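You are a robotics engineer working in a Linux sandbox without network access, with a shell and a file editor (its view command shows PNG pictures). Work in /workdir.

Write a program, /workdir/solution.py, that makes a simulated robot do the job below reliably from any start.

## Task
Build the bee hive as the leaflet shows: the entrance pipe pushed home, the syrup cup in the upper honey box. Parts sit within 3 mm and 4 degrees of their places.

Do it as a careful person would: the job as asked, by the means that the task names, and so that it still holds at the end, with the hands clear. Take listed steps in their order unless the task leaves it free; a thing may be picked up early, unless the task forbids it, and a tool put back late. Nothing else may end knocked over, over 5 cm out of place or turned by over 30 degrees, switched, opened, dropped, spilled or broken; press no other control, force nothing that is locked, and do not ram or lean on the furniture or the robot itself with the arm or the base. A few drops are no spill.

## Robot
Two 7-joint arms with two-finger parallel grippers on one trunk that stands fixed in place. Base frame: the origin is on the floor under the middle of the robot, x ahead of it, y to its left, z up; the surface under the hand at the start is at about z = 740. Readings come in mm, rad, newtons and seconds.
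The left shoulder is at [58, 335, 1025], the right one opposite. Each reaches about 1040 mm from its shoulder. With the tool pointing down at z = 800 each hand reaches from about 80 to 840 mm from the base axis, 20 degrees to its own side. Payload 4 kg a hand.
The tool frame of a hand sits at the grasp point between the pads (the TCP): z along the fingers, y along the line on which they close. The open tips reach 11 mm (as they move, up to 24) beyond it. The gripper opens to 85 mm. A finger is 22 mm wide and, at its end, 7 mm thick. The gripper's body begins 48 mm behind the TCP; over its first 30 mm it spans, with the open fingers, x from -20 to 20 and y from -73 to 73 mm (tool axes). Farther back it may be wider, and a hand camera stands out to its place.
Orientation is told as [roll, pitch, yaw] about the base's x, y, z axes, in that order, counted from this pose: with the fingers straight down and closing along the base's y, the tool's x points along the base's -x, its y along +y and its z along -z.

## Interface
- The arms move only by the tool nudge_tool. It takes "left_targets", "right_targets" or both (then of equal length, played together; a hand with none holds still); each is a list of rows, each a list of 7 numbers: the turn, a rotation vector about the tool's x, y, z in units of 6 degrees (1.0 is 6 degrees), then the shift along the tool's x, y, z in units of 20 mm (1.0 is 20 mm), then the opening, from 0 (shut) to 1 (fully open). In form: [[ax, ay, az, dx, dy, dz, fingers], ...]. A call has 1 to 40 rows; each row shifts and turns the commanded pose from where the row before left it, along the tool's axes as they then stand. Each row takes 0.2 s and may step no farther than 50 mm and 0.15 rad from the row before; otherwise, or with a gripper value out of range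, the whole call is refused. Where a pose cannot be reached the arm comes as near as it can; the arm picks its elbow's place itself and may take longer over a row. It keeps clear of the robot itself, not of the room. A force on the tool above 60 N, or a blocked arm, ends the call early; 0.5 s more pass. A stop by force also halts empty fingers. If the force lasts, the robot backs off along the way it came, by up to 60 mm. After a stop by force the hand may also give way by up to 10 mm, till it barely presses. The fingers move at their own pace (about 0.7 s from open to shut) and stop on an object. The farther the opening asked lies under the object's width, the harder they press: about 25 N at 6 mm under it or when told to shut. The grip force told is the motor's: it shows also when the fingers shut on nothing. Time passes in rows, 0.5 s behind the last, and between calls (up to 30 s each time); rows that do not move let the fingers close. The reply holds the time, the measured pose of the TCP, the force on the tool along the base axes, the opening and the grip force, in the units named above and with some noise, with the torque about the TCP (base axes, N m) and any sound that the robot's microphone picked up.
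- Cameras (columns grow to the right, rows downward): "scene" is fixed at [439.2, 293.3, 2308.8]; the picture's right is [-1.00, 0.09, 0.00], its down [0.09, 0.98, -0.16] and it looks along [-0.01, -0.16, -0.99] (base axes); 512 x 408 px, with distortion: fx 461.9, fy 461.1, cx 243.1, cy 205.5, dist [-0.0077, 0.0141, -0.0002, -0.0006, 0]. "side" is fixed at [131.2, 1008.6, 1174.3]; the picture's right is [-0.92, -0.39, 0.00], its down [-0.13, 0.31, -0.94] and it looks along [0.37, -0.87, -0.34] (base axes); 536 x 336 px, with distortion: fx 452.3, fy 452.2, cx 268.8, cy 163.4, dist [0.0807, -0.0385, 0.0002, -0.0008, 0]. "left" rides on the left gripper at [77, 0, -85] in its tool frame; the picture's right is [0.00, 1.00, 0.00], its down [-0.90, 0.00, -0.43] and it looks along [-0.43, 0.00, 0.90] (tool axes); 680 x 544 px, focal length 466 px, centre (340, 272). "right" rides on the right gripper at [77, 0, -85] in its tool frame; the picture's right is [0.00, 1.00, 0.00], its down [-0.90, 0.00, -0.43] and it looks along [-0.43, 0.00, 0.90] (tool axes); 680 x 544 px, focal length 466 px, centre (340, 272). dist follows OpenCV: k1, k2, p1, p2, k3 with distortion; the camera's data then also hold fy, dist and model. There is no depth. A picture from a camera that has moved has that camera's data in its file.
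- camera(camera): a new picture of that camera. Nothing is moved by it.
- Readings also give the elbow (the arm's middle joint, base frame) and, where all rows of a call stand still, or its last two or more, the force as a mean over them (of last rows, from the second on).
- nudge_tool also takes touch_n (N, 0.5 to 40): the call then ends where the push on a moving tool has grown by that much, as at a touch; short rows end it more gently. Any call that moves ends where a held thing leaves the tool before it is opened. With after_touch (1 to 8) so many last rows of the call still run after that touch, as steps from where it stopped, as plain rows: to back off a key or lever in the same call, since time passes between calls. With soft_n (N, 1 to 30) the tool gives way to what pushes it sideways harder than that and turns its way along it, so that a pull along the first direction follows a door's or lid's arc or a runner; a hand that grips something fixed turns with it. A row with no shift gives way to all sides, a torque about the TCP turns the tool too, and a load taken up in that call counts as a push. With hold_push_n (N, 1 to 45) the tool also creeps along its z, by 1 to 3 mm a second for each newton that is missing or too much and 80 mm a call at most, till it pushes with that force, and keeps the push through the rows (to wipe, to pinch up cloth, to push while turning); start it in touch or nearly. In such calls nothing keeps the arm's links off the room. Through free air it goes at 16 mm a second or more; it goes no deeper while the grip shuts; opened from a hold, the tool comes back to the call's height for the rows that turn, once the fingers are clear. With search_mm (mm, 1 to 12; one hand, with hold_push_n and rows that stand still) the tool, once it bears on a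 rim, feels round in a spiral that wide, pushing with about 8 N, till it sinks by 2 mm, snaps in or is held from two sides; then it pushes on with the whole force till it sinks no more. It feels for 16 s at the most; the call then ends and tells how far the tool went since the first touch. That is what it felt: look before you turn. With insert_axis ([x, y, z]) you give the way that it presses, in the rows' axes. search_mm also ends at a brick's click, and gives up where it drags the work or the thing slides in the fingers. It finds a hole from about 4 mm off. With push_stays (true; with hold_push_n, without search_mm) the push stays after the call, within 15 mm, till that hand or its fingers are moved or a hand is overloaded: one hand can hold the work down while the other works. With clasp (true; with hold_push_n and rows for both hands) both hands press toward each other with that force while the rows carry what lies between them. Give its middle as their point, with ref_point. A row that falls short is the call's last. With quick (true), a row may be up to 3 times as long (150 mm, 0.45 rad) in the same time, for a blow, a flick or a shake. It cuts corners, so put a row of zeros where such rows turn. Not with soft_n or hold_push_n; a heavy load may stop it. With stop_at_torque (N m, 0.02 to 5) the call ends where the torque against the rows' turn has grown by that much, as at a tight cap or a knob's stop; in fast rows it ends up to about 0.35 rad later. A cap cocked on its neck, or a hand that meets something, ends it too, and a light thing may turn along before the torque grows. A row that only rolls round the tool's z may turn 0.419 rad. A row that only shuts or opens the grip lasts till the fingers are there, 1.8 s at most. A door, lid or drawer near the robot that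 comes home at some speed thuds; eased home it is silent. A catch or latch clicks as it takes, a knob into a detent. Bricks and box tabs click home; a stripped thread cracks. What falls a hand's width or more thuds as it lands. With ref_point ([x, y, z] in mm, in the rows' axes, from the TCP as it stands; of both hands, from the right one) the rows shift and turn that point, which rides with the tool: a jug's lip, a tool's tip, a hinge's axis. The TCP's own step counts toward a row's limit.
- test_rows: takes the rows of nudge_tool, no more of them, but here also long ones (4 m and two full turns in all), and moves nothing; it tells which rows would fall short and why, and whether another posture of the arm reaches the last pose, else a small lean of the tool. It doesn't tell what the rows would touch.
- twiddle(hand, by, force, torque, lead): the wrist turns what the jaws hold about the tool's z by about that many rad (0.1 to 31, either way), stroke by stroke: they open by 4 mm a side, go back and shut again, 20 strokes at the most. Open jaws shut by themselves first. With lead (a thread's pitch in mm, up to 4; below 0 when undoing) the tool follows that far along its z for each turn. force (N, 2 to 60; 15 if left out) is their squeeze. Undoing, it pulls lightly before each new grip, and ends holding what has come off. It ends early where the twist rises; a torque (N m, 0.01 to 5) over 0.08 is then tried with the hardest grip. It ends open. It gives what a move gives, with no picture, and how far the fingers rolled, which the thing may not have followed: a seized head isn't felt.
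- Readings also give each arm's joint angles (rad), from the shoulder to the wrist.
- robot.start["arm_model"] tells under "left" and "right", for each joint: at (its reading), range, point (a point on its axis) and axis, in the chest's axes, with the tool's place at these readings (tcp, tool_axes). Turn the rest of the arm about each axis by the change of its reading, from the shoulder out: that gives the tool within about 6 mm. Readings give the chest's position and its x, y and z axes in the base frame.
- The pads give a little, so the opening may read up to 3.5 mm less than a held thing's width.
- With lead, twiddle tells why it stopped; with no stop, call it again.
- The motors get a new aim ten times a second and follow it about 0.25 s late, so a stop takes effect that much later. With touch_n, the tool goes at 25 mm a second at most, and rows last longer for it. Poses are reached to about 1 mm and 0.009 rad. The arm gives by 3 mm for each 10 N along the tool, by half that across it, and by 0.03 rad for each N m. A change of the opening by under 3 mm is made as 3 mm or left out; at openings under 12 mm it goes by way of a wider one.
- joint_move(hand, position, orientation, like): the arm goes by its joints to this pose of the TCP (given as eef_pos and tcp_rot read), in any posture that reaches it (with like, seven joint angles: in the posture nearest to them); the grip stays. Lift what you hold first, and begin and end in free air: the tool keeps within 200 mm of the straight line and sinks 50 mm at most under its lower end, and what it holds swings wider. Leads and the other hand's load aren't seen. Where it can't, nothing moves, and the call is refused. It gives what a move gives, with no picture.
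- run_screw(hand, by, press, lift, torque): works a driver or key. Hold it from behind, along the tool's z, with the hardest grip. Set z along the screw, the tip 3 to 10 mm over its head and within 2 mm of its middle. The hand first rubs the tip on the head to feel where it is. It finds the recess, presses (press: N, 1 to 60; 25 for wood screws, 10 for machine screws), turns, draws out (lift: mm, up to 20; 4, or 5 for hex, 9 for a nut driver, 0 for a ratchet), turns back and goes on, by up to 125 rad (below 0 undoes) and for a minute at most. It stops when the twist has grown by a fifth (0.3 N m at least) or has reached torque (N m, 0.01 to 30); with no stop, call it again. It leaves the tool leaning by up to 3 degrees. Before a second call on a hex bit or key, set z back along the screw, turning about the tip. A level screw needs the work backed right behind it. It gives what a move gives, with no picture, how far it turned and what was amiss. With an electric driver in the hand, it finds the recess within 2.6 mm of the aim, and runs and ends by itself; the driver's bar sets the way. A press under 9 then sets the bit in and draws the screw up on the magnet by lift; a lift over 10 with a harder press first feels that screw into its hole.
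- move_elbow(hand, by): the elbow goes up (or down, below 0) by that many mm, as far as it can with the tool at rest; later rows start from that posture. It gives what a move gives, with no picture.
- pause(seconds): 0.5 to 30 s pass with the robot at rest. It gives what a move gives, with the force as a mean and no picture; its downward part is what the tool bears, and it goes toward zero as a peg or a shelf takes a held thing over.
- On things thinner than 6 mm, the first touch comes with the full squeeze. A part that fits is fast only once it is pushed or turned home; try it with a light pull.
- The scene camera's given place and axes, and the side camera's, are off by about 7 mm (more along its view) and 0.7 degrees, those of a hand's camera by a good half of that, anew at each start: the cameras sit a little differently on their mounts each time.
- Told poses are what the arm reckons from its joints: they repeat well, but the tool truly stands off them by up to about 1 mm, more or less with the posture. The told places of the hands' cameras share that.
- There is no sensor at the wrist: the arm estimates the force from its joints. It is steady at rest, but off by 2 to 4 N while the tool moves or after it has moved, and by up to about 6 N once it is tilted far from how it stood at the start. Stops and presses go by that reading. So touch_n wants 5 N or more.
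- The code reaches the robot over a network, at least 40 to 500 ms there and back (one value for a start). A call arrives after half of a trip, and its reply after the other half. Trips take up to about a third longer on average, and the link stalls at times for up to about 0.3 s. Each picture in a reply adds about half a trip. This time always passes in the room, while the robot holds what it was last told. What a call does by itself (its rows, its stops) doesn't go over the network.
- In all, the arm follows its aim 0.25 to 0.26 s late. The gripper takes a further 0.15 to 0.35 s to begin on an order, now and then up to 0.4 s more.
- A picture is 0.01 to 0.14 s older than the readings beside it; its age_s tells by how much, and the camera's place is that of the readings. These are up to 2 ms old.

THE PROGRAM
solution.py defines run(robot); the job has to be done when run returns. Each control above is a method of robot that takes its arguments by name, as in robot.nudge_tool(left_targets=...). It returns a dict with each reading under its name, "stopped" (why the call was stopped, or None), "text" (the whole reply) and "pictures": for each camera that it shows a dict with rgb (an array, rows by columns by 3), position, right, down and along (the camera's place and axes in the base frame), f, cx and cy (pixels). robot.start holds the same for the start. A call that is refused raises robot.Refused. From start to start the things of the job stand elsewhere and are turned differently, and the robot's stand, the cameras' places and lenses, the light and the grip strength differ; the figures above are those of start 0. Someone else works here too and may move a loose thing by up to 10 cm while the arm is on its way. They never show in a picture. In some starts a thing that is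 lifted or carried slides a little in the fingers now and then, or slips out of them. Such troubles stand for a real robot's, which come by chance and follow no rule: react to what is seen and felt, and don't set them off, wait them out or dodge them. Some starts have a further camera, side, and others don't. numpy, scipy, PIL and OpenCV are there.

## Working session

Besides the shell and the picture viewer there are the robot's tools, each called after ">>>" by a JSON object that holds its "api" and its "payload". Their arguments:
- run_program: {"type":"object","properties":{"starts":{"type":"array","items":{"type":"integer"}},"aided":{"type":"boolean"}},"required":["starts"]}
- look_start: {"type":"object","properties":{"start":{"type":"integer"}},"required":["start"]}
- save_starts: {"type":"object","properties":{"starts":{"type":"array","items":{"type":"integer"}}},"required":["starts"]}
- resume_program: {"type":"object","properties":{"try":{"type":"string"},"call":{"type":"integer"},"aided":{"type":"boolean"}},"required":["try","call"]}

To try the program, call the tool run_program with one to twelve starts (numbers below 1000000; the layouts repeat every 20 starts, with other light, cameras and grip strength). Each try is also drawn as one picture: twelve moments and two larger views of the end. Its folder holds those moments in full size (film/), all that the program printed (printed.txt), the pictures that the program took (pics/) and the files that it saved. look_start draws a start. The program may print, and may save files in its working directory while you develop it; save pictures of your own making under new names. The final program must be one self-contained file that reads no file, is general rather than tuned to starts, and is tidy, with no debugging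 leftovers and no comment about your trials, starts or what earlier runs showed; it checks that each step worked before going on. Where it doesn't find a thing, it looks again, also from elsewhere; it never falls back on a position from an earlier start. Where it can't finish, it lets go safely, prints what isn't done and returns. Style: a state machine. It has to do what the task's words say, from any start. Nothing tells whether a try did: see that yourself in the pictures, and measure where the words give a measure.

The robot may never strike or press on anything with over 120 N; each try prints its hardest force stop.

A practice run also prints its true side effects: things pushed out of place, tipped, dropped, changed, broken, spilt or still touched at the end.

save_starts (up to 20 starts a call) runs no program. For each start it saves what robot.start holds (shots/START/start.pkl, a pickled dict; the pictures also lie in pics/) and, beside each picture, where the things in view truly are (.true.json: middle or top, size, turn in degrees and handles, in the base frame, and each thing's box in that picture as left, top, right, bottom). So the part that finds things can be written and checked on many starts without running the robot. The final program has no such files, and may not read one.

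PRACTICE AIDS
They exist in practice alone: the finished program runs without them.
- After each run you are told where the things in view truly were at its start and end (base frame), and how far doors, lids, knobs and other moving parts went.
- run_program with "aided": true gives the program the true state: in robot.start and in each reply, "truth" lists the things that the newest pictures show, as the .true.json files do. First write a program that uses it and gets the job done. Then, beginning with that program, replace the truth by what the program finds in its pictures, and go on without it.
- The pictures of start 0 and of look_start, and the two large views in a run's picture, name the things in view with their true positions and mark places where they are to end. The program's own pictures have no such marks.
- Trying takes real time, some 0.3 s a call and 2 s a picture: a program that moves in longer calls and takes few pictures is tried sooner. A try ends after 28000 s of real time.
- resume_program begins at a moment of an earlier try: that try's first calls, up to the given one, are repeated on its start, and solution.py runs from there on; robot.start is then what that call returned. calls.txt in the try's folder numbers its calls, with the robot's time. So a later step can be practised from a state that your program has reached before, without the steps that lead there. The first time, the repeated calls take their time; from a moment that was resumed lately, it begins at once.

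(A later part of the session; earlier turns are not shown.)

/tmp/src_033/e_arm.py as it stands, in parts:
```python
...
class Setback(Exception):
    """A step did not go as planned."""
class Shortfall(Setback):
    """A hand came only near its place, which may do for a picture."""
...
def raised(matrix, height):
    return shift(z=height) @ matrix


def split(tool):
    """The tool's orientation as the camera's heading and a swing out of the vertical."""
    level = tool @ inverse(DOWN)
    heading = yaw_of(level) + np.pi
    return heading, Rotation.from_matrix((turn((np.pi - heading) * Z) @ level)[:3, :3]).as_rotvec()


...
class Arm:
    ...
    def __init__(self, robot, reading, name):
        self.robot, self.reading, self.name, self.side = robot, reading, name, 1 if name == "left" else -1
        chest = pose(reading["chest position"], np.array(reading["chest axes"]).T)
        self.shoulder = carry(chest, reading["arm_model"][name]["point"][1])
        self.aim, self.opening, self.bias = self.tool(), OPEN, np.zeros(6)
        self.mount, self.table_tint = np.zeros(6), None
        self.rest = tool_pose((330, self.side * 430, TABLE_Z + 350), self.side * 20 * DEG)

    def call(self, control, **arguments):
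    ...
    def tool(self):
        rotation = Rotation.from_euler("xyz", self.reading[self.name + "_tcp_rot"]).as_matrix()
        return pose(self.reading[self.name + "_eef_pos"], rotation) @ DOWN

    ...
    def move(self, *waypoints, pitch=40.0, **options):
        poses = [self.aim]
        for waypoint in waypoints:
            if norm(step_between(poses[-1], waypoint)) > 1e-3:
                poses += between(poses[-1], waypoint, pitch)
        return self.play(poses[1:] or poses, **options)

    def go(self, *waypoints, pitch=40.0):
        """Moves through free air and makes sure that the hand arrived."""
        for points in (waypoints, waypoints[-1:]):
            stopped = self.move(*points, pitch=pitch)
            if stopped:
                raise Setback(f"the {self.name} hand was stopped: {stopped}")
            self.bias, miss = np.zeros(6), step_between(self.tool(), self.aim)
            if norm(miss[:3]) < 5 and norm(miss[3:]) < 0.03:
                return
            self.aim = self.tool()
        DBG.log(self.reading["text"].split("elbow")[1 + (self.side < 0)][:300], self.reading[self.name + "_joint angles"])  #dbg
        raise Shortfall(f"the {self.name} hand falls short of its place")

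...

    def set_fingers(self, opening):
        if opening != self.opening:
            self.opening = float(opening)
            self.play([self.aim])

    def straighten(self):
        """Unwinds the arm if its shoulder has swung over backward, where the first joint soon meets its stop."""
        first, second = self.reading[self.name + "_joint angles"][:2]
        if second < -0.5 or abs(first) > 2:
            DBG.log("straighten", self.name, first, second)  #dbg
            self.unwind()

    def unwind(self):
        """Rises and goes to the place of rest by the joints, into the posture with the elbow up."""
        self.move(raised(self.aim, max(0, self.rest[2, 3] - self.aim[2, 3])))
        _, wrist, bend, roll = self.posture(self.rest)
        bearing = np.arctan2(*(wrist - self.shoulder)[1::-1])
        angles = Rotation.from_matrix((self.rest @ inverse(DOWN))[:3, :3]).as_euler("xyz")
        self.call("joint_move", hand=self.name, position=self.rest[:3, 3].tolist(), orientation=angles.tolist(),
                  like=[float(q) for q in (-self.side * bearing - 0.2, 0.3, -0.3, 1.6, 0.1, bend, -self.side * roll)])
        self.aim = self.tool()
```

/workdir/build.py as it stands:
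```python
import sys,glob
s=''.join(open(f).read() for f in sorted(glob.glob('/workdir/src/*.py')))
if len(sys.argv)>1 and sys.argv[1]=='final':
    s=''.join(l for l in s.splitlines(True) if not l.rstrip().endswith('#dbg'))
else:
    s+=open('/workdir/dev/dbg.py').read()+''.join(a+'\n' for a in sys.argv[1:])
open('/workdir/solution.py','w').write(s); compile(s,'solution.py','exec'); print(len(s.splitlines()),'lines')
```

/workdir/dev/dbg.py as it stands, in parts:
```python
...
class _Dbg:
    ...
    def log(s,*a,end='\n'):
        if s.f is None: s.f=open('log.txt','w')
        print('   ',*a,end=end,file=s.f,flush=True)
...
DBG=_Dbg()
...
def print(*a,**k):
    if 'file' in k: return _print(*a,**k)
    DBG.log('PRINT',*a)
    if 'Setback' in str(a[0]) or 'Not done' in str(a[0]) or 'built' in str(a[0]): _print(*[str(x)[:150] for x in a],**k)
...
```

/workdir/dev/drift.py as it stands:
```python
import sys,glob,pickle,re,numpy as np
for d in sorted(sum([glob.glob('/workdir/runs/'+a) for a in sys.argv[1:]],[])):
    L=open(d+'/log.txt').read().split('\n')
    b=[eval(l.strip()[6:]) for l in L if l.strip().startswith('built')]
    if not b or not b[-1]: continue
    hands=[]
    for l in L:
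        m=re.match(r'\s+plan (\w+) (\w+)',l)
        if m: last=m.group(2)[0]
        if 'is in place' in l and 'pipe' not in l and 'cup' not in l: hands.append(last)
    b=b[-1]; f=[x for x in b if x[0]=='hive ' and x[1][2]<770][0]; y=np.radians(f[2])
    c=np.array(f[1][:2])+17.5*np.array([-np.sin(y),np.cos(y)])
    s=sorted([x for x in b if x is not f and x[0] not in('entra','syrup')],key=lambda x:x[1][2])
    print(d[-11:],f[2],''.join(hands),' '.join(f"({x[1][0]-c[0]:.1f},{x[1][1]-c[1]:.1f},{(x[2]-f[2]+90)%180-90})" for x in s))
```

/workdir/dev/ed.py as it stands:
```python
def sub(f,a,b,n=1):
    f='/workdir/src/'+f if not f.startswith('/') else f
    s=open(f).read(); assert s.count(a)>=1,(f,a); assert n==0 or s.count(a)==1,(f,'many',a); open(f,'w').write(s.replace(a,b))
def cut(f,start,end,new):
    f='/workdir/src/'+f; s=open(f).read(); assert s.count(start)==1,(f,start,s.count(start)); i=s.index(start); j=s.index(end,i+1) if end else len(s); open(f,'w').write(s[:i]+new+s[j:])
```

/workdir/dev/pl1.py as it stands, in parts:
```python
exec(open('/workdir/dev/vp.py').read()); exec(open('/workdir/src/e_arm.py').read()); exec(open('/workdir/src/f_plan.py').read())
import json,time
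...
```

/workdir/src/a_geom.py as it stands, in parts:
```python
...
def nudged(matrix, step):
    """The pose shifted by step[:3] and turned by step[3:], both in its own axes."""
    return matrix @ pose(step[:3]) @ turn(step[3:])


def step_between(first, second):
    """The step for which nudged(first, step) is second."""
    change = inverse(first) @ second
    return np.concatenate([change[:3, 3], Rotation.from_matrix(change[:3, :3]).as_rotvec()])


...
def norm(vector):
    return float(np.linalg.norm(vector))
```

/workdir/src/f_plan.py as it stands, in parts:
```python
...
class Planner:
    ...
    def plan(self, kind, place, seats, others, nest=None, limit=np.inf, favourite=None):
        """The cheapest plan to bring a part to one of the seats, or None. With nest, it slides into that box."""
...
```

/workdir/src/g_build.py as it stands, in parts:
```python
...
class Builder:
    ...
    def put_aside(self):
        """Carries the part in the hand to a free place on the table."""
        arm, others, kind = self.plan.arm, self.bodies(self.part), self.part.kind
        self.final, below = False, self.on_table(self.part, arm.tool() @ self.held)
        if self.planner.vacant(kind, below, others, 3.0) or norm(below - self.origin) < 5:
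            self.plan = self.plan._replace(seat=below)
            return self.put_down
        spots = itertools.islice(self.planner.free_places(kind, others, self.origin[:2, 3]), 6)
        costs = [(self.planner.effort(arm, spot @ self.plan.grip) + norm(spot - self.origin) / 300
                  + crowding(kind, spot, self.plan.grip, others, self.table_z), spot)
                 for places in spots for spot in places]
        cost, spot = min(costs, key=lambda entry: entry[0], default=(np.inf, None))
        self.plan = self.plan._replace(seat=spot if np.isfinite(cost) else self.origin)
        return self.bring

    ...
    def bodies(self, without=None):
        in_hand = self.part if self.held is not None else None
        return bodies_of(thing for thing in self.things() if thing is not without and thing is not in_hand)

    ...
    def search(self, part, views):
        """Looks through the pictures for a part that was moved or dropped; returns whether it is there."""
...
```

```bash
cd /workdir && grep -n "PRINT DROP" runs/035_start1/log.txt; awk '/PRINT DROP/{f=1} f' runs/035_start1/log.txt | grep -v '^\s*$' | cut -c1-170 | head -130
```

```text
92:    PRINT DROP
    PRINT DROP
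    TEXT heard: thud
    PRINT Setback: (dbg) dropped cup
== recover cup t=221.4 call=102 cpu=35
== find_dropped cup t=224.3 call=104 cpu=35
    pic 31 at_cup left call=107
    pic 32 at_cup left call=109
    search cup [(array([384., 230., 764.]), np.float64(1.28))]
    fallen (array([384., 230., 765.]), 180, 'true-est [26.9 58.0 26.0] yaw -39.0 tilt 0')
== choose cup t=230.8 call=109 cpu=37
    plan cup left 1.11 False [ -0. 140.  -0.] False
== inspect cup t=230.8 call=109 cpu=38
    pic 33 at_cup left call=111
    search cup [(array([383., 229., 761.]), np.float64(1.27))]
    fit cup [-0.2 0.6 0.1 0.0 0.0 0.5] sup 0.71 p 0.71 n 53 true-est [28.0 58.1 26.1] yaw 146.4 tilt 0
    plan cup left 1.01 False [ -0. 140.  -0.] False
== pick cup t=237.0 call=111 cpu=40
    pic 34 over_cup left call=113
    fit cup [-0.3 0.2 0.3 -0.0 0.0 3.0] sup 0.68 p 0.68 n 61 true-est [27.7 57.9 26.3] yaw -160.4 tilt 0
    gap 34.0 F [-2.  0. -1.] [-0.4 0.5 -0.1 -0.0 0.2 0.2]
    pic 35 held_cup left call=121
    inhand cup [0.7 -0.2 0.3 0.0 -1.9 -0.0] sup 0.64 n 57 true-est [0.2 -0.8 -24.8] yaw -167.8 tilt 180
== bring cup t=252.8 call=121 cpu=40
    lane 23 40 350
    pic 36 held_cup left call=124
    inhand cup [-1.2 0.2 0.3 -0.0 2.7 -0.0] sup 0.72 n 61 true-est [0.6 -0.5 -20.9] yaw 179.7 tilt 88
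== put_down cup t=262.9 call=124 cpu=40
    STOP left stopped in row 6 (left hand): the held thing left the tool; the commanded pose is now the measured one
    PRINT Setback: the syrup cup meets something on its way down
== recover cup t=264.8 call=125 cpu=40
== find_dropped cup t=268.1 call=127 cpu=40
    pic 37 at_cup left call=130
    pic 38 at_cup left call=132
    search cup [(array([484., -96., 764.]), np.float64(2.15))]
    fallen (array([484., -96., 765.]), 180, 'true-est [0.3 0.4 -25.0] yaw -117.0 tilt 180')
== choose cup t=276.7 call=132 cpu=41
    plan cup right 0.13 False [   0. -127.    0.] False
== inspect cup t=276.7 call=132 cpu=41
    pic 39 at_cup right call=135
    search cup [(array([484., -96., 764.]), np.float64(1.32))]
    fit cup [0.1 0.1 0.0 -0.0 -0.0 0.4] sup 0.89 p 0.89 n 50 true-est [-0.0 0.3 -25.0] yaw 84.1 tilt 180
    plan cup right 0.13 False [   0. -127.    0.] False
== pick cup t=288.6 call=135 cpu=42
    pic 40 over_cup right call=137
    fit cup [-0.7 -0.3 0.3 -0.0 0.0 0.1] sup 0.87 p 0.87 n 49 true-est [-0.7 0.6 -24.7] yaw -52.9 tilt 180
    gap 34.0 F [ 0. -3.  2.] [0.2 -0.3 -0.2 -0.2 0.1 0.4]
    pic 41 held_cup right call=145
    inhand cup [-0.8 0.4 1.1 -0.1 -0.0 -0.0] sup 0.80 n 45 true-est [-0.9 0.7 -23.7] yaw 11.1 tilt 180
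== bring cup t=303.0 call=145 cpu=42
    lane 1 20 250
    pic 42 held_cup right call=147
    inhand cup [0.2 -0.1 0.2 -0.0 -0.1 -0.0] sup 0.90 n 45 true-est [-1.1 1.4 -21.8] yaw 179.7 tilt 90
== put_down cup t=307.7 call=147 cpu=42
== release cup t=313.1 call=150 cpu=42
== choose cup t=317.3 call=153 cpu=42
    pic 43 at_cup right call=156
    search cup [(array([485., -92., 755.]), np.float64(1.29))]
    fit cup [0.1 -0.1 -1.7 0.0 -0.0 0.0] sup 0.74 p 0.74 n 62 true-est [-0.7 1.0 -25.1] yaw -180.0 tilt 90
    plan cup right 0.12 False [-0. 50.  0.] False
== inspect cup t=320.2 call=156 cpu=43
    pic 44 at_cup right call=158
    search cup [(array([484., -89., 754.]), np.float64(1.54))]
    fit cup [-0.0 -0.2 2.1 0.1 0.1 0.0] sup 0.77 p 0.77 n 94 true-est [0.2 1.9 -25.0] yaw 179.9 tilt 90
    plan cup right 0.11 False [-0. 50.  0.] False
== pick cup t=326.9 call=158 cpu=43
    pic 45 over_cup right call=160
    fit cup [0.1 -0.5 -0.3 0.1 -0.1 0.0] sup 0.81 p 0.81 n 82 true-est [0.2 1.6 -24.5] yaw -179.9 tilt 90
    gap 34.0 F [-0. -1.  3.] [-0.0 0.2 -0.3 -0.0 -0.0 0.1]
    pic 46 held_cup right call=168
    inhand cup [0.4 0.4 0.4 0.0 -1.0 0.1] sup 0.77 n 78 true-est [0.4 0.8 -23.8] yaw 179.4 tilt 90
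== bring cup t=340.4 call=168 cpu=44
    lane 0 45 438
    pic 47 held_cup right call=171
    inhand cup [-1.2 -0.1 0.1 0.1 1.5 0.1] sup 0.88 n 75 true-est [-0.4 -0.4 -1.1] yaw 145.9 tilt 1
== put_down cup t=350.8 call=171 cpu=44
    STOP right stopped in row 1 (right hand): the held thing left the tool; the commanded pose is now the measured one
    PRINT Setback: the syrup cup meets something on its way down
== recover cup t=353.4 call=173 cpu=44
== find_dropped cup t=356.9 call=175 cpu=44
    pic 48 at_cup right call=178
    pic 49 at_cup right call=180
    search cup [(array([487., -86., 741.]), np.float64(2.46))]
    fallen (array([487., -86., 741.]), 0, 'true-est [-0.2 0.6 -1.2] yaw 9.0 tilt 0')
== choose cup t=363.5 call=180 cpu=46
    plan cup right 0.36 True [ 0. 10.  0.] False
== inspect cup t=363.5 call=180 cpu=49
    pic 50 at_honey right call=182
    fit honey [-0.5 -1.3 -0.3 -0.0 -0.0 -0.0] sup 0.82 p 0.82 n 292 true-est [-1.2 0.1 -2.3] yaw -0.1 tilt 0
    pic 51 at_cup right call=184
    search cup [(array([487., -86., 741.]), np.float64(1.61))]
    fit cup [-0.0 0.0 0.0 -0.0 0.0 0.5] sup 0.94 p 0.94 n 82 true-est [-0.3 0.7 -1.2] yaw 7.9 tilt 0
    plan cup right 0.36 True [ 0. 10.  0.] False
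== pick cup t=373.8 call=184 cpu=51
    pic 52 over_cup right call=186
    fit cup [1.8 2.6 -0.0 -0.0 0.0 -0.5] sup 0.12 p 0.03 n 83 true-est [47.0 25.0 -1.2] yaw 8.3 tilt 0
    PRINT Setback: the syrup cup is not where it was
== recover cup t=378.0 call=186 cpu=51
== choose cup t=378.0 call=186 cpu=51
    pic 53 at_cup right call=189
    search cup [(array([536., -59., 741.]), np.float64(1.53))]
    fit cup [0.0 0.0 0.0 0.0 0.0 -0.2] sup 0.91 p 0.91 n 82 true-est [-0.5 0.8 -1.2] yaw 10.8 tilt 0
    plan cup right 0.36 True [-0. 10.  0.] False
== inspect cup t=381.2 call=189 cpu=54
    pic 54 at_honey right call=191
    fit honey [-0.1 0.1 -0.1 -0.0 -0.0 -0.0] sup 0.84 p 0.84 n 292 true-est [-1.2 0.3 -2.2] yaw -0.1 tilt 0
    pic 55 at_cup right call=193
    search cup [(array([536., -58., 741.]), np.float64(1.47))]
    fit cup [-0.0 0.0 -0.0 -0.0 -0.0 -0.2] sup 0.92 p 0.92 n 82 true-est [-0.3 0.5 -1.2] yaw 8.7 tilt 0
    plan cup right 0.36 True [-0. 10.  0.] False
== pick cup t=388.7 call=193 cpu=55
    pic 56 over_cup right call=195
    fit cup [0.6 0.1 -0.1 -0.0 0.0 -0.2] sup 0.91 p 0.91 n 84 true-est [-0.9 0.3 -1.1] yaw 8.9 tilt 0
    gap 34.0 F [-1. -1.  1.] [0.1 0.4 0.2 0.2 0.1 -0.0]
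    pic 57 held_cup right call=203
    inhand cup [-0.2 0.6 -0.5 0.1 0.5 0.0] sup 0.74 n 79 true-est [-1.4 0.0 -1.4] yaw 8.9 tilt 0
== bring cup t=403.0 call=203 cpu=55
    lane 8 11 358
    pic 58 held_cup right call=205
    inhand cup [-0.1 -0.1 -0.2 0.0 -0.1 0.0] sup 0.74 n 79 true-est [-1.5 -0.1 -1.8] yaw 9.4 tilt 0
    fit honey [0.6 -0.2 -0.3 0.0 -0.0 0.0] sup 0.81 p 0.81 n 218 true-est [-1.3 -0.3 -1.9] yaw -0.1 tilt 0
== set_down cup t=406.2 call=205 cpu=55
    aligned [-0.4 0.1 10.5 -0.3 -0.2 0.0] bias [-0.3 -0.0 -0.4 -0.0 0.2 -0.0]
    left 1.1 F [-2. -1.  7.] aside [-1. -1.]
== release cup t=412.9 call=209 cpu=55
== verify cup t=417.0 call=212 cpu=55
    pic 59 at_cup right call=215
    fit honey [-0.4 -0.0 -0.5 -0.1 0.0 0.0] sup 0.79 p 0.79 n 252 true-est [-1.3 0.0 -1.4] yaw -0.1 tilt 0
    verify [0.6 -0.1 0.6 -0.2 0.2 0.3] 0.92 76 true-est [-0.9 0.8 -1.1] yaw 9.0 tilt 0
    fit cup [0.5 -0.5 0.2 -0.1 0.3 0.3] sup 0.93 p 0.93 n 76 true-est [-0.9 0.8 -1.2] yaw 9.1 tilt 0
    PRINT The syrup cup is in place.
```

```bash
cd /workdir && python3 build.py "STOP_AT='pipe'" "end_first()"
```

```text
2068 lines
```

>>> {"api": "run_program", "payload": {"starts": [0,4,6,12], "aided": true}}

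```text
start 0: the program ran to its end; ended at 288 s after 138 calls; force stops 0; side effects: none; picture: runs/036_start0/film.png
truly, at the start (base frame, mm): hive floor middle [374.0, -8.0, 757.0], turned 67.0 degrees; nest box middle [380.0, 243.0, 771.0], turned 92.0 degrees; brood box middle [573.0, -87.0, 766.0], turned -125.0 degrees; honey box middle [371.0, -195.0, 762.0], turned 74.0 degrees; honey box middle [601.0, 212.0, 762.0], turned 114.0 degrees; syrup cup middle [418.0, 402.0, 752.0], turned -5.0 degrees; inner cover middle [559.0, 482.0, 750.0], turned -139.0 degrees; hive roof middle [522.0, -441.0, 772.0], turned 139.0 degrees; entrance pipe middle [301.0, -398.0, 752.0], turned 7.0 degrees
truly, at the end (base frame, mm): hive floor middle [369.0, -6.0, 757.0], turned 66.0 degrees; nest box middle [352.0, 0.0, 793.0], turned 66.0 degrees; brood box middle [573.0, -87.0, 766.0], turned -125.0 degrees; honey box middle [371.0, -195.0, 762.0], turned 74.0 degrees; honey box middle [601.0, 212.0, 762.0], turned 114.0 degrees; syrup cup middle [418.0, 402.0, 752.0], turned -5.0 degrees; inner cover middle [559.0, 482.0, 750.0], turned -139.0 degrees; hive roof middle [522.0, -441.0, 772.0], turned 139.0 degrees; entrance pipe middle [411.0, -25.0, 785.0], turned 66.0 degrees
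Setback (dbg): cannot stand
The hive is built.

start 4: the program ran to its end; ended at 365 s after 172 calls; force stops 0; side effects: none; picture: runs/036_start4/film.png
truly, at the start (base frame, mm): hive floor middle [627.0, 91.0, 757.0], turned -101.0 degrees; nest box middle [472.0, 257.0, 771.0], turned -86.0 degrees; brood box middle [690.0, -103.0, 766.0], turned -177.0 degrees; honey box middle [480.0, -137.0, 762.0], turned -129.0 degrees; honey box middle [692.0, 280.0, 762.0], turned -107.0 degrees; syrup cup middle [485.0, 428.0, 752.0], turned 59.0 degrees; inner cover middle [632.0, 465.0, 750.0], turned 87.0 degrees; hive roof middle [684.0, -346.0, 772.0], turned -175.0 degrees; entrance pipe middle [468.0, 99.0, 752.0], turned 98.0 degrees
truly, at the end (base frame, mm): hive floor middle [632.0, 91.0, 757.0], turned -101.0 degrees; nest box middle [650.0, 89.0, 793.0], turned -101.0 degrees; brood box middle [690.0, -103.0, 766.0], turned -177.0 degrees; honey box middle [480.0, -137.0, 762.0], turned -129.0 degrees; honey box middle [692.0, 280.0, 762.0], turned -107.0 degrees; syrup cup middle [485.0, 428.0, 752.0], turned 59.0 degrees; inner cover middle [632.0, 465.0, 750.0], turned 87.0 degrees; hive roof middle [684.0, -346.0, 772.0], turned -175.0 degrees; entrance pipe middle [586.0, 101.0, 785.0], turned -101.0 degrees
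The hive is built.

start 6: the program ran to its end; ended at 384 s after 203 calls; force stops 0; side effects: none; picture: runs/036_start6/film.png
truly, at the start (base frame, mm): hive floor middle [608.0, 8.0, 757.0], turned -89.0 degrees; nest box middle [520.0, 161.0, 771.0], turned 92.0 degrees; brood box middle [702.0, -146.0, 766.0], turned 173.0 degrees; honey box middle [500.0, -174.0, 762.0], turned -109.0 degrees; honey box middle [705.0, 180.0, 762.0], turned 145.0 degrees; syrup cup middle [546.0, 397.0, 752.0], turned -108.0 degrees; inner cover middle [702.0, 420.0, 750.0], turned -42.0 degrees; hive roof middle [669.0, -377.0, 772.0], turned -108.0 degrees; entrance pipe middle [456.0, -360.0, 752.0], turned 24.0 degrees
truly, at the end (base frame, mm): hive floor middle [613.0, 9.0, 757.0], turned -89.0 degrees; nest box middle [631.0, 8.0, 793.0], turned -89.0 degrees; brood box middle [702.0, -146.0, 766.0], turned 173.0 degrees; honey box middle [500.0, -174.0, 762.0], turned -109.0 degrees; honey box middle [705.0, 180.0, 762.0], turned 145.0 degrees; syrup cup middle [546.0, 397.0, 752.0], turned -108.0 degrees; inner cover middle [702.0, 420.0, 750.0], turned -42.0 degrees; hive roof middle [669.0, -377.0, 772.0], turned -108.0 degrees; entrance pipe middle [567.0, 7.0, 785.0], turned -89.0 degrees
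The hive is built.

start 12: the program ran to its end; ended at 309 s after 130 calls; force stops 0; side effects: hive entrance is still touched; picture: runs/036_start12/film.png
truly, at the start (base frame, mm): hive floor middle [462.0, 82.0, 757.0], turned -92.0 degrees; nest box middle [319.0, 241.0, 771.0], turned -84.0 degrees; brood box middle [550.0, -97.0, 766.0], turned -84.0 degrees; honey box middle [370.0, -128.0, 762.0], turned 33.0 degrees; honey box middle [496.0, 276.0, 762.0], turned -62.0 degrees; syrup cup middle [288.0, 460.0, 752.0], turned 7.0 degrees; inner cover middle [632.0, 484.0, 750.0], turned -161.0 degrees; hive roof middle [462.0, -354.0, 772.0], turned 26.0 degrees; entrance pipe middle [319.0, -277.0, 752.0], turned 17.0 degrees; hive leaflet middle [781.0, 136.0, 873.0], turned -86.0 degrees
truly, at the end (base frame, mm): hive floor middle [461.0, 83.0, 757.0], turned -92.0 degrees; nest box middle [480.0, 82.0, 793.0], turned -92.0 degrees; brood box middle [550.0, -97.0, 766.0], turned -84.0 degrees; honey box middle [370.0, -128.0, 762.0], turned 33.0 degrees; honey box middle [496.0, 276.0, 762.0], turned -62.0 degrees; syrup cup middle [288.0, 460.0, 752.0], turned 7.0 degrees; inner cover middle [632.0, 484.0, 750.0], turned -161.0 degrees; hive roof middle [462.0, -354.0, 772.0], turned 26.0 degrees; entrance pipe middle [-2.0, 154.0, 763.0], turned -96.0 degrees
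Setback: the nest box is not where it was
Setback: the right hand falls short of its place
Setback: the entrance pipe meets something on its way down
Setback: the entrance pipe meets something on its way down
Setback: the entrance pipe meets something on its way down
Setback: the entrance pipe meets something on its way down
Setback: the entrance pipe meets something on its way down
Setback: the entrance pipe meets something on its way down
Setback: the right hand falls short of its place
Setback: the right hand was stopped: stopped in row 1 (right hand): the arm was blocked (arm near the robot's body); the commanded pose is now the mea
Not done: entrance pipe, brood box, honey box, honey box, syrup cup, inner cover, roof.
```

```bash
cd /workdir && awk '/nest box is in place/{f=1} f' runs/036_start12/log.txt | grep -v '^\s*$' | cut -c1-420 | head -120
```

```text
    PRINT The nest box is in place.
    built [('hive ', [461, 83, 757], -92, 0), ('nest ', [478, 83, 793], -92, 0)]
== choose  t=176.9 call=74 cpu=29
== inspect pipe t=176.9 call=74 cpu=30
    pic 26 at_pipe right call=77
    search pipe [(array([ 322., -289.,  741.]), np.float64(0.99))]
    fit pipe [-0.0 0.0 -0.0 -0.0 -0.0 -0.2] sup 0.81 p 0.81 n 113 true-est [0.6 0.5 -0.8] yaw -0.5 tilt 0
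== pick pipe t=187.4 call=77 cpu=31
    pic 27 over_pipe right call=79
    fit pipe [0.3 0.7 -0.1 0.0 -0.0 -0.0] sup 0.82 p 0.82 n 101 true-est [0.5 -0.2 -0.7] yaw -0.5 tilt 0
    gap 23.9 F [ 1. -0.  1.] [0.1 -0.1 -0.4 0.1 0.1 0.1]
    pic 28 held_pipe right call=87
    inhand pipe [0.4 0.4 0.6 0.0 -0.2 -0.0] sup 0.69 n 84 true-est [-0.2 -0.6 -0.0] yaw -0.3 tilt 0
== bring pipe t=204.5 call=87 cpu=31
    lane 32 55 224
    : [46.2, 27.9, 1246.0]
right hand out of reach, approached as far as the arm can: row 1 (row 1: the arm would meet the other arm; short by 14.0 mm and 0.087 rad)
right joints allow a turn about the tool's z of: [0.0, 0.0]
chest position: [0.0, 0.2, 1024.8]
chest axes: [[1.0, 0.0, 0.0], [0.0, 1.0, 0. [1.625, 1.016, 0.202, 1.426, 0.672, 1.199, -2.375]
    PRINT Setback: the right hand falls short of its place
== recover pipe t=220.2 call=90 cpu=31
== put_aside pipe t=220.2 call=90 cpu=31
== put_down pipe t=220.2 call=90 cpu=31
    PRINT Setback: the entrance pipe meets something on its way down
== recover pipe t=223.4 call=93 cpu=31
== put_aside pipe t=223.4 call=93 cpu=31
== put_down pipe t=223.4 call=93 cpu=31
    PRINT Setback: the entrance pipe meets something on its way down
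== recover pipe t=226.6 call=96 cpu=31
== put_aside pipe t=226.6 call=96 cpu=31
== put_down pipe t=226.6 call=96 cpu=31
    PRINT Setback: the entrance pipe meets something on its way down
== recover pipe t=229.9 call=99 cpu=31
== put_aside pipe t=229.9 call=99 cpu=31
== put_down pipe t=229.9 call=99 cpu=31
    PRINT Setback: the entrance pipe meets something on its way down
== recover pipe t=233.2 call=102 cpu=31
== put_aside pipe t=233.2 call=102 cpu=31
== put_down pipe t=233.2 call=102 cpu=31
    PRINT Setback: the entrance pipe meets something on its way down
== recover pipe t=236.4 call=105 cpu=31
== put_aside pipe t=236.4 call=105 cpu=31
== put_down pipe t=236.4 call=105 cpu=31
    STOP right stopped in row 17 (right hand): the force on the tool changed by as much as was asked; the commanded pose now lies on the row's line, as far along as the tool g
    PRINT Setback: the entrance pipe meets something on its way down
== recover pipe t=242.8 call=108 cpu=31
== put_aside pipe t=242.8 call=108 cpu=31
== put_down pipe t=242.8 call=108 cpu=31
== release pipe t=268.1 call=115 cpu=31
    : [131.9, 26.9, 1236.1]
right joints allow a turn about the tool's z of: [0.349, -5.76]
chest position: [0.0, 0.2, 1024.8]
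chest axes: [[1.0, 0.0, 0.0], [0.0, 1.0, 0.0], [0.0, 0.0, 1.0]] [1.391, 1.054, -0.724, 1.637, 1.239, 1.489, -2.754]
    PRINT Setback: the right hand falls short of its place
== recover pipe t=279.6 call=121 cpu=31
== choose pipe t=279.6 call=121 cpu=31
    pic 29 at_pipe left call=124
    search pipe []
    fit pipe [-2.0 0.0 -1.2 0.0 -0.5 -0.0] sup 0.83 p 0.83 n 119 true-est [-0.4 -1.8 -11.6] yaw 0.4 tilt 90
    plan pipe right 0.42 False [-0. 50.  0.] False
== inspect pipe t=291.6 call=124 cpu=31
    STOP right stopped in row 1 (right hand): the arm was blocked (arm near the robot's body); the commanded pose is now the measured one
    PRINT Setback: the right hand was stopped: stopped in row 1 (right hand): the arm was blocked (arm near the robot's body); the commanded pose is now the measured one
== give_up pipe t=303.2 call=127 cpu=32
    PRINT Not done: entrance pipe, brood box, honey box, honey box, syrup cup, inner cover, roof.
```

View /workdir/runs/036_start12/film.png

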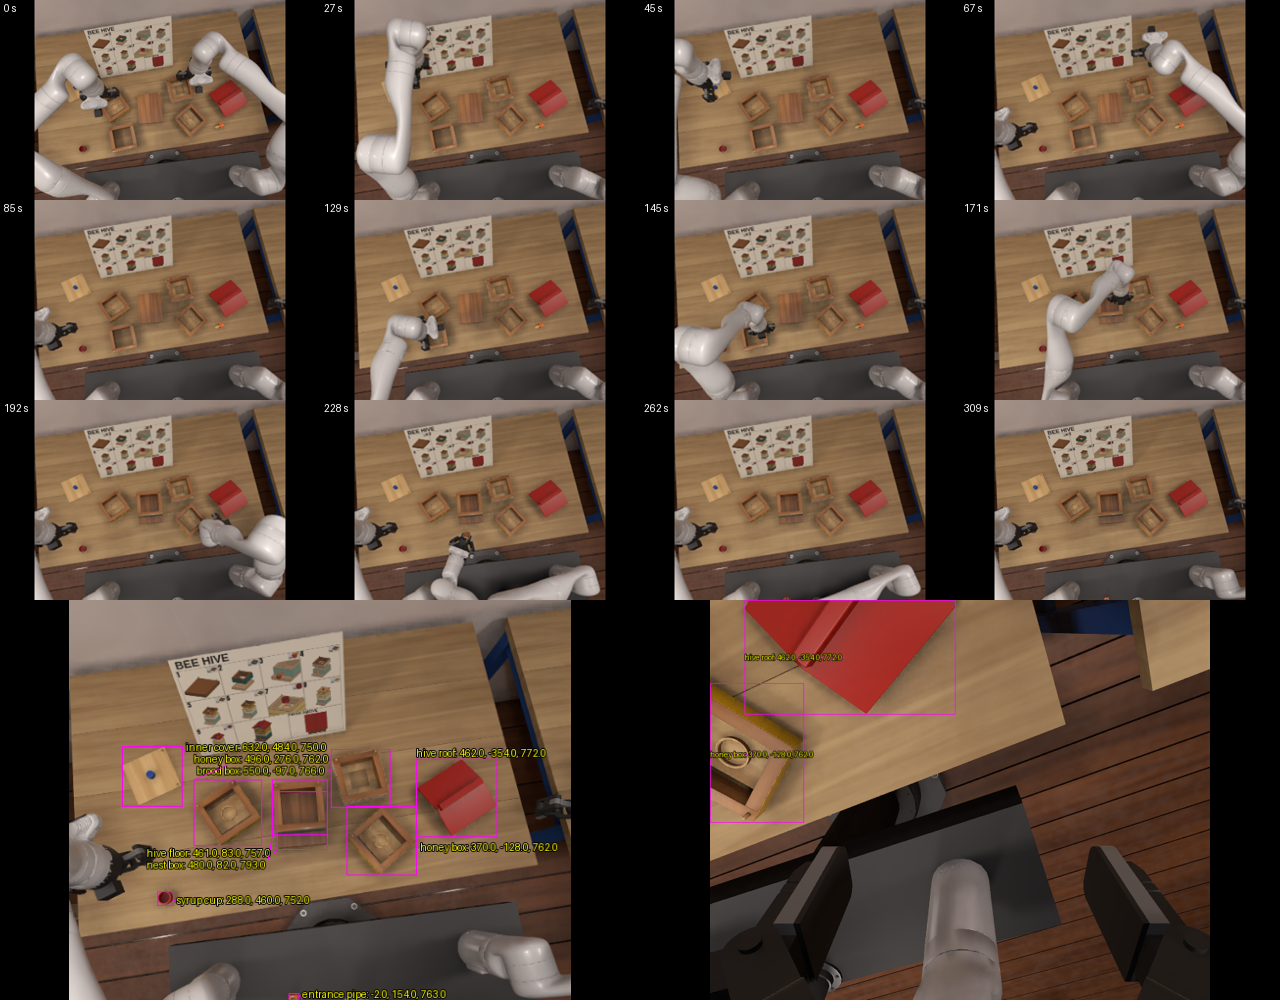

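```bash
cd /workdir && python3 - <<'E'
import glob,re,numpy as np
B=[]
for f in glob.glob('runs/03[01]_*/log.txt')+glob.glob('runs/02[5-9]_*/log.txt'):
    for l in open(f):
        m=re.search(r'bias \[(.*)\]',l)
        if m: B.append([float(x) for x in m.group(1).split()])
B=np.abs(np.array(B)); print(len(B),B.max(0),np.percentile(B,99,axis=0))
E
sed -n 86,118p runs/036_start12/calls.txt | cut -c1-200
```

```text
508 [3.9 4.6 4.4 0.7 0.7 0.8] [3.393 3.393 3.886 0.6   0.6   0.593]
86 201.4 s nudge_tool
87 203.0 s nudge_tool
88 204.5 s nudge_tool
89 205.0 s camera
90 215.3 s nudge_tool
91 219.1 s nudge_tool
92 220.2 s nudge_tool
93 221.3 s nudge_tool
94 222.3 s nudge_tool
95 223.4 s nudge_tool
96 224.5 s nudge_tool
97 225.6 s nudge_tool
98 226.6 s nudge_tool
99 227.7 s nudge_tool
100 228.8 s nudge_tool
101 229.9 s nudge_tool
102 230.9 s nudge_tool
103 232.1 s nudge_tool
104 233.2 s nudge_tool
105 234.3 s nudge_tool
106 235.3 s nudge_tool
107 236.4 s nudge_tool
108 237.5 s nudge_tool
109 238.6 s nudge_tool
110 242.8 s nudge_tool
111 251.7 s nudge_tool
112 262.0 s nudge_tool
113 263.1 s nudge_tool
114 264.6 s nudge_tool
115 265.7 s nudge_tool
116 266.8 s nudge_tool
117 268.1 s nudge_tool
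118 269.2 s nudge_tool
```

```bash
cd /workdir && python3 - <<'E'
exec(open('dev/ed.py').read())
cut('e_arm.py','    def go(self, *waypoints','    def set_fingers','''    def on_aim(self, slack=1.0):
        """Whether the hand stands at its aim; if not, the aim is taken back to where it stands."""
        miss = step_between(self.tool(), self.aim)
        if norm(miss[:3]) < 5 * slack and norm(miss[3:]) < 0.03 * slack:
            return True
        DBG.log(self.reading["text"].split("elbow")[1 + (self.side < 0)][:300], self.reading[self.name + "_joint angles"])  #dbg
        self.aim, self.bias, self.stalls = self.tool(), np.zeros(6), self.stalls + 1
        return False

    def go(self, *waypoints, pitch=40.0):
        """Moves through free air and makes sure that the hand arrived."""
        for points in (waypoints, waypoints[-1:]):
            stopped = self.move(*points, pitch=pitch)
            if stopped:
                raise Setback(f"the {self.name} hand was stopped: {stopped}")
            if self.on_aim():
                self.bias, self.stalls = np.zeros(6), 0
                return
        raise Shortfall(f"the {self.name} hand falls short of its place")

    def creep(self, *goals, touch=12, learn=True):
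        """Moves slowly from goal to goal, learning how far the arm stands off its aim; returns whether it touched."""
        for goal in goals:
            if self.move(nudged(goal, self.bias), pitch=4.0, touch_n=touch):
                return True
            if not self.on_aim(2.5):
                raise Shortfall(f"the {self.name} hand does not follow")
            if learn:
                self.bias = self.bias + 0.7 * step_between(self.tool(), goal)
        return False

''')
sub('e_arm.py','''        self.mount, self.table_tint = np.zeros(6), None
''','''        self.mount, self.table_tint = np.zeros(6), None
        self.stalls = 0         # how many moves in a row have fallen short
''')
cut('e_arm.py','    def straighten(self)','    def unwind','''    def stuck(self):
        return self.stalls > 2

    def straighten(self):
        """Unwinds the arm if it is stuck, or if its shoulder has swung over backward and will soon meet its stop."""
        first, second = self.reading[self.name + "_joint angles"][:2]
        if self.stuck() or second < -0.5 or abs(first) > 2:
            DBG.log("straighten", self.name, first, second, self.stalls)  #dbg
            self.unwind()

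''')
sub('e_arm.py','''-self.side * roll)])
        self.aim = self.tool()
''','''-self.side * roll)])
        self.aim, self.bias, self.stalls = self.tool(), np.zeros(6), 0
''')
sub('e_arm.py','''        self.move(raised(self.aim, max(0, self.rest[2, 3] - self.aim[2, 3])))
''','''        self.move(raised(self.aim, max(0, self.rest[2, 3] - self.aim[2, 3])))
        self.on_aim()
''')
sub('g_build.py','''        arm, others, kind = self.plan.arm, self.bodies(self.part), self.part.kind
        self.final, below''','''        arm, others, kind = self.plan.arm, self.bodies(self.part), self.part.kind
        if arm.stuck():
            arm.unwind()
        self.final, below''')
E
python3 build.py "STOP_AT='pipe'" "end_first()"
```

```text
2084 lines
```

>>> {"api": "run_program", "payload": {"starts": [12,8,10,15], "aided": true}}

```text
start 12: the program ran to its end; ended at 471 s after 203 calls; force stops 0; side effects: none; picture: runs/037_start12/film.png
truly, at the start (base frame, mm): hive floor middle [462.0, 82.0, 757.0], turned -92.0 degrees; nest box middle [319.0, 241.0, 771.0], turned -84.0 degrees; brood box middle [550.0, -97.0, 766.0], turned -84.0 degrees; honey box middle [370.0, -128.0, 762.0], turned 33.0 degrees; honey box middle [496.0, 276.0, 762.0], turned -62.0 degrees; syrup cup middle [288.0, 460.0, 752.0], turned 7.0 degrees; inner cover middle [632.0, 484.0, 750.0], turned -161.0 degrees; hive roof middle [462.0, -354.0, 772.0], turned 26.0 degrees; entrance pipe middle [319.0, -277.0, 752.0], turned 17.0 degrees; hive leaflet middle [781.0, 136.0, 873.0], turned -86.0 degrees
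truly, at the end (base frame, mm): hive floor middle [463.0, 83.0, 757.0], turned -92.0 degrees; nest box middle [481.0, 83.0, 793.0], turned -92.0 degrees; brood box middle [550.0, -97.0, 766.0], turned -84.0 degrees; honey box middle [370.0, -128.0, 762.0], turned 33.0 degrees; honey box middle [496.0, 276.0, 762.0], turned -62.0 degrees; syrup cup middle [288.0, 460.0, 752.0], turned 7.0 degrees; inner cover middle [632.0, 484.0, 750.0], turned -161.0 degrees; hive roof middle [462.0, -354.0, 772.0], turned 26.0 degrees; entrance pipe middle [417.0, 86.0, 785.0], turned 88.0 degrees
Setback: the right hand falls short of its place
Setback: the right hand does not follow
The hive is built.

start 8: the program ran to its end; ended at 333 s after 166 calls; force stops 0; side effects: none; picture: runs/037_start8/film.png
truly, at the start (base frame, mm): hive floor middle [484.0, -64.0, 757.0], turned -178.0 degrees; nest box middle [588.0, 109.0, 771.0], turned -104.0 degrees; brood box middle [650.0, -327.0, 766.0], turned -117.0 degrees; honey box middle [482.0, -273.0, 762.0], turned -94.0 degrees; honey box middle [673.0, -102.0, 762.0], turned 108.0 degrees; syrup cup middle [436.0, 261.0, 752.0], turned 140.0 degrees; inner cover middle [709.0, 329.0, 750.0], turned 6.0 degrees; hive roof middle [598.0, -514.0, 772.0], turned 175.0 degrees; entrance pipe middle [468.0, -435.0, 752.0], turned -133.0 degrees
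truly, at the end (base frame, mm): hive floor middle [486.0, -64.0, 757.0], turned -179.0 degrees; nest box middle [486.0, -82.0, 793.0], turned -179.0 degrees; brood box middle [650.0, -327.0, 766.0], turned -117.0 degrees; honey box middle [482.0, -273.0, 762.0], turned -94.0 degrees; honey box middle [673.0, -102.0, 762.0], turned 108.0 degrees; syrup cup middle [436.0, 261.0, 752.0], turned 140.0 degrees; inner cover middle [709.0, 329.0, 750.0], turned 6.0 degrees; hive roof middle [598.0, -514.0, 772.0], turned 175.0 degrees; entrance pipe middle [484.0, -18.0, 785.0], turned 94.0 degrees
Setback: the left hand was stopped: stopped in row 18 (left hand): the held thing left the tool; the commanded pose is now the measured one
The hive is built.

start 10: the program ran to its end; ended at 379 s after 162 calls; force stops 0; side effects: none; picture: runs/037_start10/film.png
truly, at the start (base frame, mm): hive floor middle [525.0, -37.0, 757.0], turned -97.0 degrees; nest box middle [509.0, 197.0, 771.0], turned -177.0 degrees; brood box middle [734.0, -81.0, 766.0], turned -92.0 degrees; honey box middle [553.0, -254.0, 762.0], turned -136.0 degrees; honey box middle [711.0, 185.0, 762.0], turned -52.0 degrees; syrup cup middle [444.0, 356.0, 752.0], turned -111.0 degrees; inner cover middle [693.0, 396.0, 750.0], turned -55.0 degrees; hive roof middle [775.0, -459.0, 772.0], turned 161.0 degrees; entrance pipe middle [488.0, -453.0, 752.0], turned 49.0 degrees
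truly, at the end (base frame, mm): hive floor middle [526.0, -38.0, 757.0], turned -97.0 degrees; nest box middle [544.0, -40.0, 793.0], turned -97.0 degrees; brood box middle [734.0, -81.0, 766.0], turned -92.0 degrees; honey box middle [553.0, -254.0, 762.0], turned -136.0 degrees; honey box middle [711.0, 185.0, 762.0], turned -52.0 degrees; syrup cup middle [444.0, 356.0, 752.0], turned -111.0 degrees; inner cover middle [693.0, 396.0, 750.0], turned -55.0 degrees; hive roof middle [775.0, -459.0, 772.0], turned 161.0 degrees; entrance pipe middle [480.0, -33.0, 785.0], turned -97.0 degrees
Setback: the right hand was stopped: stopped in row 20 (right hand): the held thing left the tool; the commanded pose is now the measured one
Setback: the right hand was stopped: stopped in row 24 (right hand): the held thing left the tool; the commanded pose is now the measured one
The hive is built.

start 15: the program ran to its end; ended at 366 s after 173 calls; force stops 0; side effects: none; picture: runs/037_start15/film.png
truly, at the start (base frame, mm): hive floor middle [501.0, -52.0, 757.0], turned -91.0 degrees; nest box middle [349.0, 161.0, 771.0], turned -84.0 degrees; brood box middle [558.0, -241.0, 766.0], turned -169.0 degrees; honey box middle [351.0, -270.0, 762.0], turned 179.0 degrees; honey box middle [542.0, 149.0, 762.0], turned -73.0 degrees; syrup cup middle [343.0, 318.0, 752.0], turned -44.0 degrees; inner cover middle [482.0, 402.0, 750.0], turned -102.0 degrees; hive roof middle [525.0, -489.0, 772.0], turned -102.0 degrees; entrance pipe middle [330.0, -107.0, 752.0], turned 125.0 degrees; hive leaflet middle [810.0, 12.0, 873.0], turned -70.0 degrees
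truly, at the end (base frame, mm): hive floor middle [505.0, -52.0, 757.0], turned -91.0 degrees; nest box middle [523.0, -52.0, 793.0], turned -91.0 degrees; brood box middle [558.0, -241.0, 766.0], turned -169.0 degrees; honey box middle [351.0, -270.0, 762.0], turned 179.0 degrees; honey box middle [542.0, 149.0, 762.0], turned -73.0 degrees; syrup cup middle [343.0, 318.0, 752.0], turned -44.0 degrees; inner cover middle [482.0, 402.0, 750.0], turned -102.0 degrees; hive roof middle [525.0, -489.0, 772.0], turned -102.0 degrees; entrance pipe middle [458.0, -51.0, 785.0], turned -15.0 degrees
Setback: the left hand falls short of its place
Setback: the left hand falls short of its place
The hive is built.
```

```bash
cd /workdir && awk '/nest box is in place/{f=1} f' runs/037_start15/log.txt | grep -v '^\s*$' | cut -c1-260 | grep -v "chest" | head -90
```

```text
    PRINT The nest box is in place.
    built [('hive ', [501, -52, 757], -91, 0), ('nest ', [519, -52, 793], -91, 0)]
== choose  t=150.7 call=63 cpu=31
== inspect pipe t=150.7 call=63 cpu=31
    pic 21 at_pipe left call=65
    search pipe [(array([ 340., -100.,  740.]), np.float64(1.24))]
    fit pipe [-0.0 -0.1 0.0 0.0 -0.0 0.0] sup 0.86 p 0.86 n 121 true-est [-0.0 0.0 -0.1] yaw -0.4 tilt 0
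== pick pipe t=153.9 call=65 cpu=32
    pic 22 over_pipe left call=67
    fit pipe [-0.8 -0.4 0.1 0.0 0.0 -0.3] sup 0.81 p 0.81 n 101 true-est [-0.8 0.4 -0.1] yaw -0.2 tilt 0
    gap 24.0 F [-2. -2.  2.] [-0.1 -0.4 -0.5 -0.2 0.1 0.2]
    pic 23 held_pipe left call=75
    inhand pipe [0.5 -0.3 0.2 0.1 -1.1 0.0] sup 0.59 n 85 true-est [-0.1 0.4 0.3] yaw -0.0 tilt 0
== bring pipe t=168.5 call=75 cpu=32
    lane 0 40 103
    : [80.1, -43.9, 1216.0]
left hand out of reach, approached as far as the arm can: row 38 (row 38: the arm would meet the other arm; short by 0.0 mm and 0.105 rad)
right_eef_pos: [330.1, -429.0, 1089.5]
right_tcp_rot: [-0.003, 0.005, 2.793]
right_force: [0.5, -0.7, -2.1]
right_moment: [0.27, 0.07, 0. [1.532, 1.094, 0.236, 1.229, 0.569, 1.36, -2.347]
    : [80.0, -44.1, 1217.2]
left hand out of reach, approached as far as the arm can: row 1 (row 1: the arm would meet the other arm; short by 2.0 mm and 0.052 rad)
right_eef_pos: [330.1, -429.0, 1089.4]
right_tcp_rot: [-0.003, 0.005, 2.793]
right_force: [0.5, -0.8, -2.3]
right_moment: [0.26, 0.05, 0.04 [1.534, 1.093, 0.236, 1.23, 0.569, 1.36, -2.347]
    PRINT Setback: the left hand falls short of its place
== recover pipe t=178.1 call=77 cpu=32
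== put_aside pipe t=178.1 call=77 cpu=32
== put_down pipe t=178.1 call=77 cpu=32
== release pipe t=186.1 call=80 cpu=32
    : [220.9, -36.9, 1154.0]
left hand out of reach, approached as far as the arm can: row 4 (row 4: the arm would meet the other arm; short by 8.0 mm and 0.0 rad)
right_eef_pos: [330.1, -428.9, 1089.4]
right_tcp_rot: [-0.003, 0.005, 2.793]
right_force: [0.6, -0.9, -2.2]
right_moment: [0.28, 0.06, 0.02] [1.173, 1.267, -0.583, 1.161, 1.201, 1.752, -2.686]
== choose pipe t=192.3 call=84 cpu=32
    : [275.0, -21.9, 1110.9]
left hand out of reach, approached as far as the arm can: row 1 (row 1: the arm would meet the other arm; short by 24.0 mm and 0.0 rad)
right_eef_pos: [330.0, -428.9, 1089.4]
right_tcp_rot: [-0.003, 0.005, 2.793]
right_force: [0.5, -0.7, -2.1]
right_moment: [0.25, 0.06, 0.03 [1.042, 1.377, -0.956, 1.162, 1.475, 1.984, -2.728]
    pic 24 at_pipe right call=88
    search pipe [(array([345., -94., 751.]), np.float64(0.96))]
    fit pipe [-0.2 -0.0 -0.0 -0.0 0.6 -0.0] sup 0.80 p 0.80 n 119 true-est [0.4 -0.4 -10.8] yaw -89.3 tilt 90
    plan pipe left 0.57 False [90.  0. -0.] False
== inspect pipe t=201.8 call=88 cpu=33
    pic 25 at_pipe left call=91
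    search pipe [(array([344., -93., 752.]), np.float64(1.08))]
    fit pipe [0.1 0.0 0.6 0.0 -0.7 0.0] sup 0.81 p 0.81 n 111 true-est [0.5 -0.5 -10.9] yaw -89.6 tilt 90
    plan pipe left 0.57 False [90.  0. -0.] False
    left hand would fall short: row 14 (row 14: the arm would meet the other arm; short by 11.0 mm and 0.0 rad; another posture of the arm reaches the last pose)
    plan pipe left 0.98 False [   0. -130.   -0.] False
== pick pipe t=215.5 call=91 cpu=34
    pic 26 over_pipe left call=93
    fit pipe [-0.1 0.2 0.2 0.0 0.1 -0.0] sup 0.86 p 0.86 n 101 true-est [0.4 -0.4 -11.0] yaw -89.7 tilt 90
    gap 24.0 F [ 0. -0.  4.] [0.5 0.0 0.1 -0.1 -0.3 0.2]
    pic 27 held_pipe left call=101
    inhand pipe [0.6 -0.3 0.5 0.1 -0.6 -0.0] sup 0.83 n 95 true-est [0.1 0.5 -10.8] yaw 90.5 tilt 90
== bring pipe t=230.7 call=101 cpu=34
    lane 1 51 174
    : [236.1, -18.0, 1183.9]
right_eef_pos: [330.0, -429.1, 1089.4]
right_tcp_rot: [-0.002, 0.0, 2.796]
right_force: [0.8, -1.2, -0.6]
right_moment: [0.16, -0.04, -0.05]
right_finger_gap: 85.3
right_grasp_force: 0.0
right_joint angles: [-0.745, -0.049, -0.363, 1.765, -0.019, 1.422, 0.04]
right_ [1.119, 1.194, -0.681, 1.23, 1.154, 1.772, -2.744]
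    : [236.9, -18.0, 1183.1]
right_eef_pos: [330.0, -429.0, 1089.4]
right_tcp_rot: [-0.002, 0.0, 2.796]
right_force: [0.8, -1.1, -0.7]
right_moment: [0.13, -0.02, -0.05]
right_finger_gap: 85.3
right_grasp_force: 0.0
right_joint angles: [-0.745, -0.049, -0.363, 1.765, -0.019, 1.422, 0.04]
right_ [1.119, 1.196, -0.681, 1.223, 1.15, 1.775, -2.744]
    PRINT Setback: the left hand falls short of its place
== recover pipe t=243.7 call=104 cpu=34
== put_aside pipe t=243.7 call=104 cpu=34
== put_down pipe t=243.7 call=104 cpu=34
== release pipe t=249.0 call=107 cpu=34
== choose pipe t=254.6 call=110 cpu=34
    : [265.2, -20.0, 1139.0]
left hand out of reach, approached as far as the arm can: row 1 (row 1: the arm would meet the other arm; short by 24.0 mm and 0.0 rad)
```

```bash
cd /workdir && python3 build.py && python3 dev/drift.py '031_*' '030_*'
```

```text
2082 lines
/030_start0 67 llll (0.1,0.2,0) (0.1,1.2,0) (0.1,1.2,0) (1.1,1.2,0)
030_start10 -97 l (0.6,-0.9,-1)
030_start12 -92 l (0.5,0.6,1)
030_start15 -91 r (0.5,0.3,1)
030_start19 7 lllrll (0.1,0.6,0) (-0.9,-0.4,0) (-0.9,-0.4,0) (0.1,-0.4,0) (0.1,-0.4,0) (1.1,-1.4,0)
/030_start2 -81 rrrl (-1.3,-0.7,0) (-1.3,-0.7,0) (-1.3,-0.7,0) (-1.3,-0.7,-1)
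/030_start6 -90 lrlr (0.5,-0.0,0) (0.5,1.0,0) (0.5,-0.0,0) (-0.5,-0.0,0)
/030_start7 -85 l (-0.4,-0.5,0)
031_start80 67 lrlllr (0.1,0.2,-1) (0.1,0.2,-1) (-0.9,0.2,-1) (-0.9,1.2,-1) (-0.9,1.2,-1) (0.1,2.2,-1)
031_start82 -82 lrrllr (-0.3,0.6,0) (-0.3,0.6,0) (-0.3,-0.4,1) (-0.3,-0.4,1) (-0.3,-0.4,1) (-0.3,-0.4,0)
031_start83 126 lrlllr (0.2,0.3,0) (0.2,0.3,0) (-0.8,0.3,1) (-0.8,0.3,1) (-0.8,0.3,1) (-0.8,-0.7,1)
031_start84 -101 lrlllr (-0.2,0.3,0) (-0.2,1.3,0) (-0.2,0.3,0) (0.8,0.3,0) (-0.2,-0.7,0) (0.8,0.3,0)
031_start85 -88 lrllll (0.5,0.4,0) (0.5,0.4,0) (0.5,-0.6,0) (1.5,0.4,1) (1.5,0.4,1) (1.5,0.4,1)
031_start86 -89 lrlrlr (0.5,-0.3,0) (1.5,-1.3,0) (0.5,-1.3,0) (0.5,-1.3,-1) (0.5,-1.3,0) (0.5,-1.3,0)
031_start87 -85 lllllr (-0.4,0.5,0) (-1.4,0.5,0) (-0.4,0.5,0) (-0.4,0.5,0) (-1.4,1.5,0) (-0.4,0.5,0)
031_start88 -179 lrrrlr (-0.3,-0.5,1) (-1.3,0.5,1) (-1.3,-0.5,1) (-1.3,-0.5,2) (-2.3,-1.5,2) (-1.3,-0.5,2)
031_start89 95 lrrllr (0.4,-0.5,0) (0.4,-0.5,-1) (0.4,-0.5,-1) (0.4,0.5,0) (-0.6,0.5,0) (-0.6,1.5,0)
031_start90 -98 lrrllr (0.7,-0.6,0) (0.7,-0.6,0) (0.7,-0.6,0) (0.7,-1.6,0) (0.7,-0.6,0) (-0.3,-1.6,0)
031_start92 -92 lrlllr (0.5,-0.4,0) (0.5,-0.4,1) (-0.5,-0.4,1) (-0.5,-1.4,1) (-0.5,-0.4,0) (-0.5,-1.4,1)
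031_start93 180 lrrllr (0.0,-0.5,0) (-2.0,-0.5,0) (-2.0,-0.5,0) (-2.0,-0.5,0) (-2.0,-0.5,0) (-2.0,-0.5,0)
```

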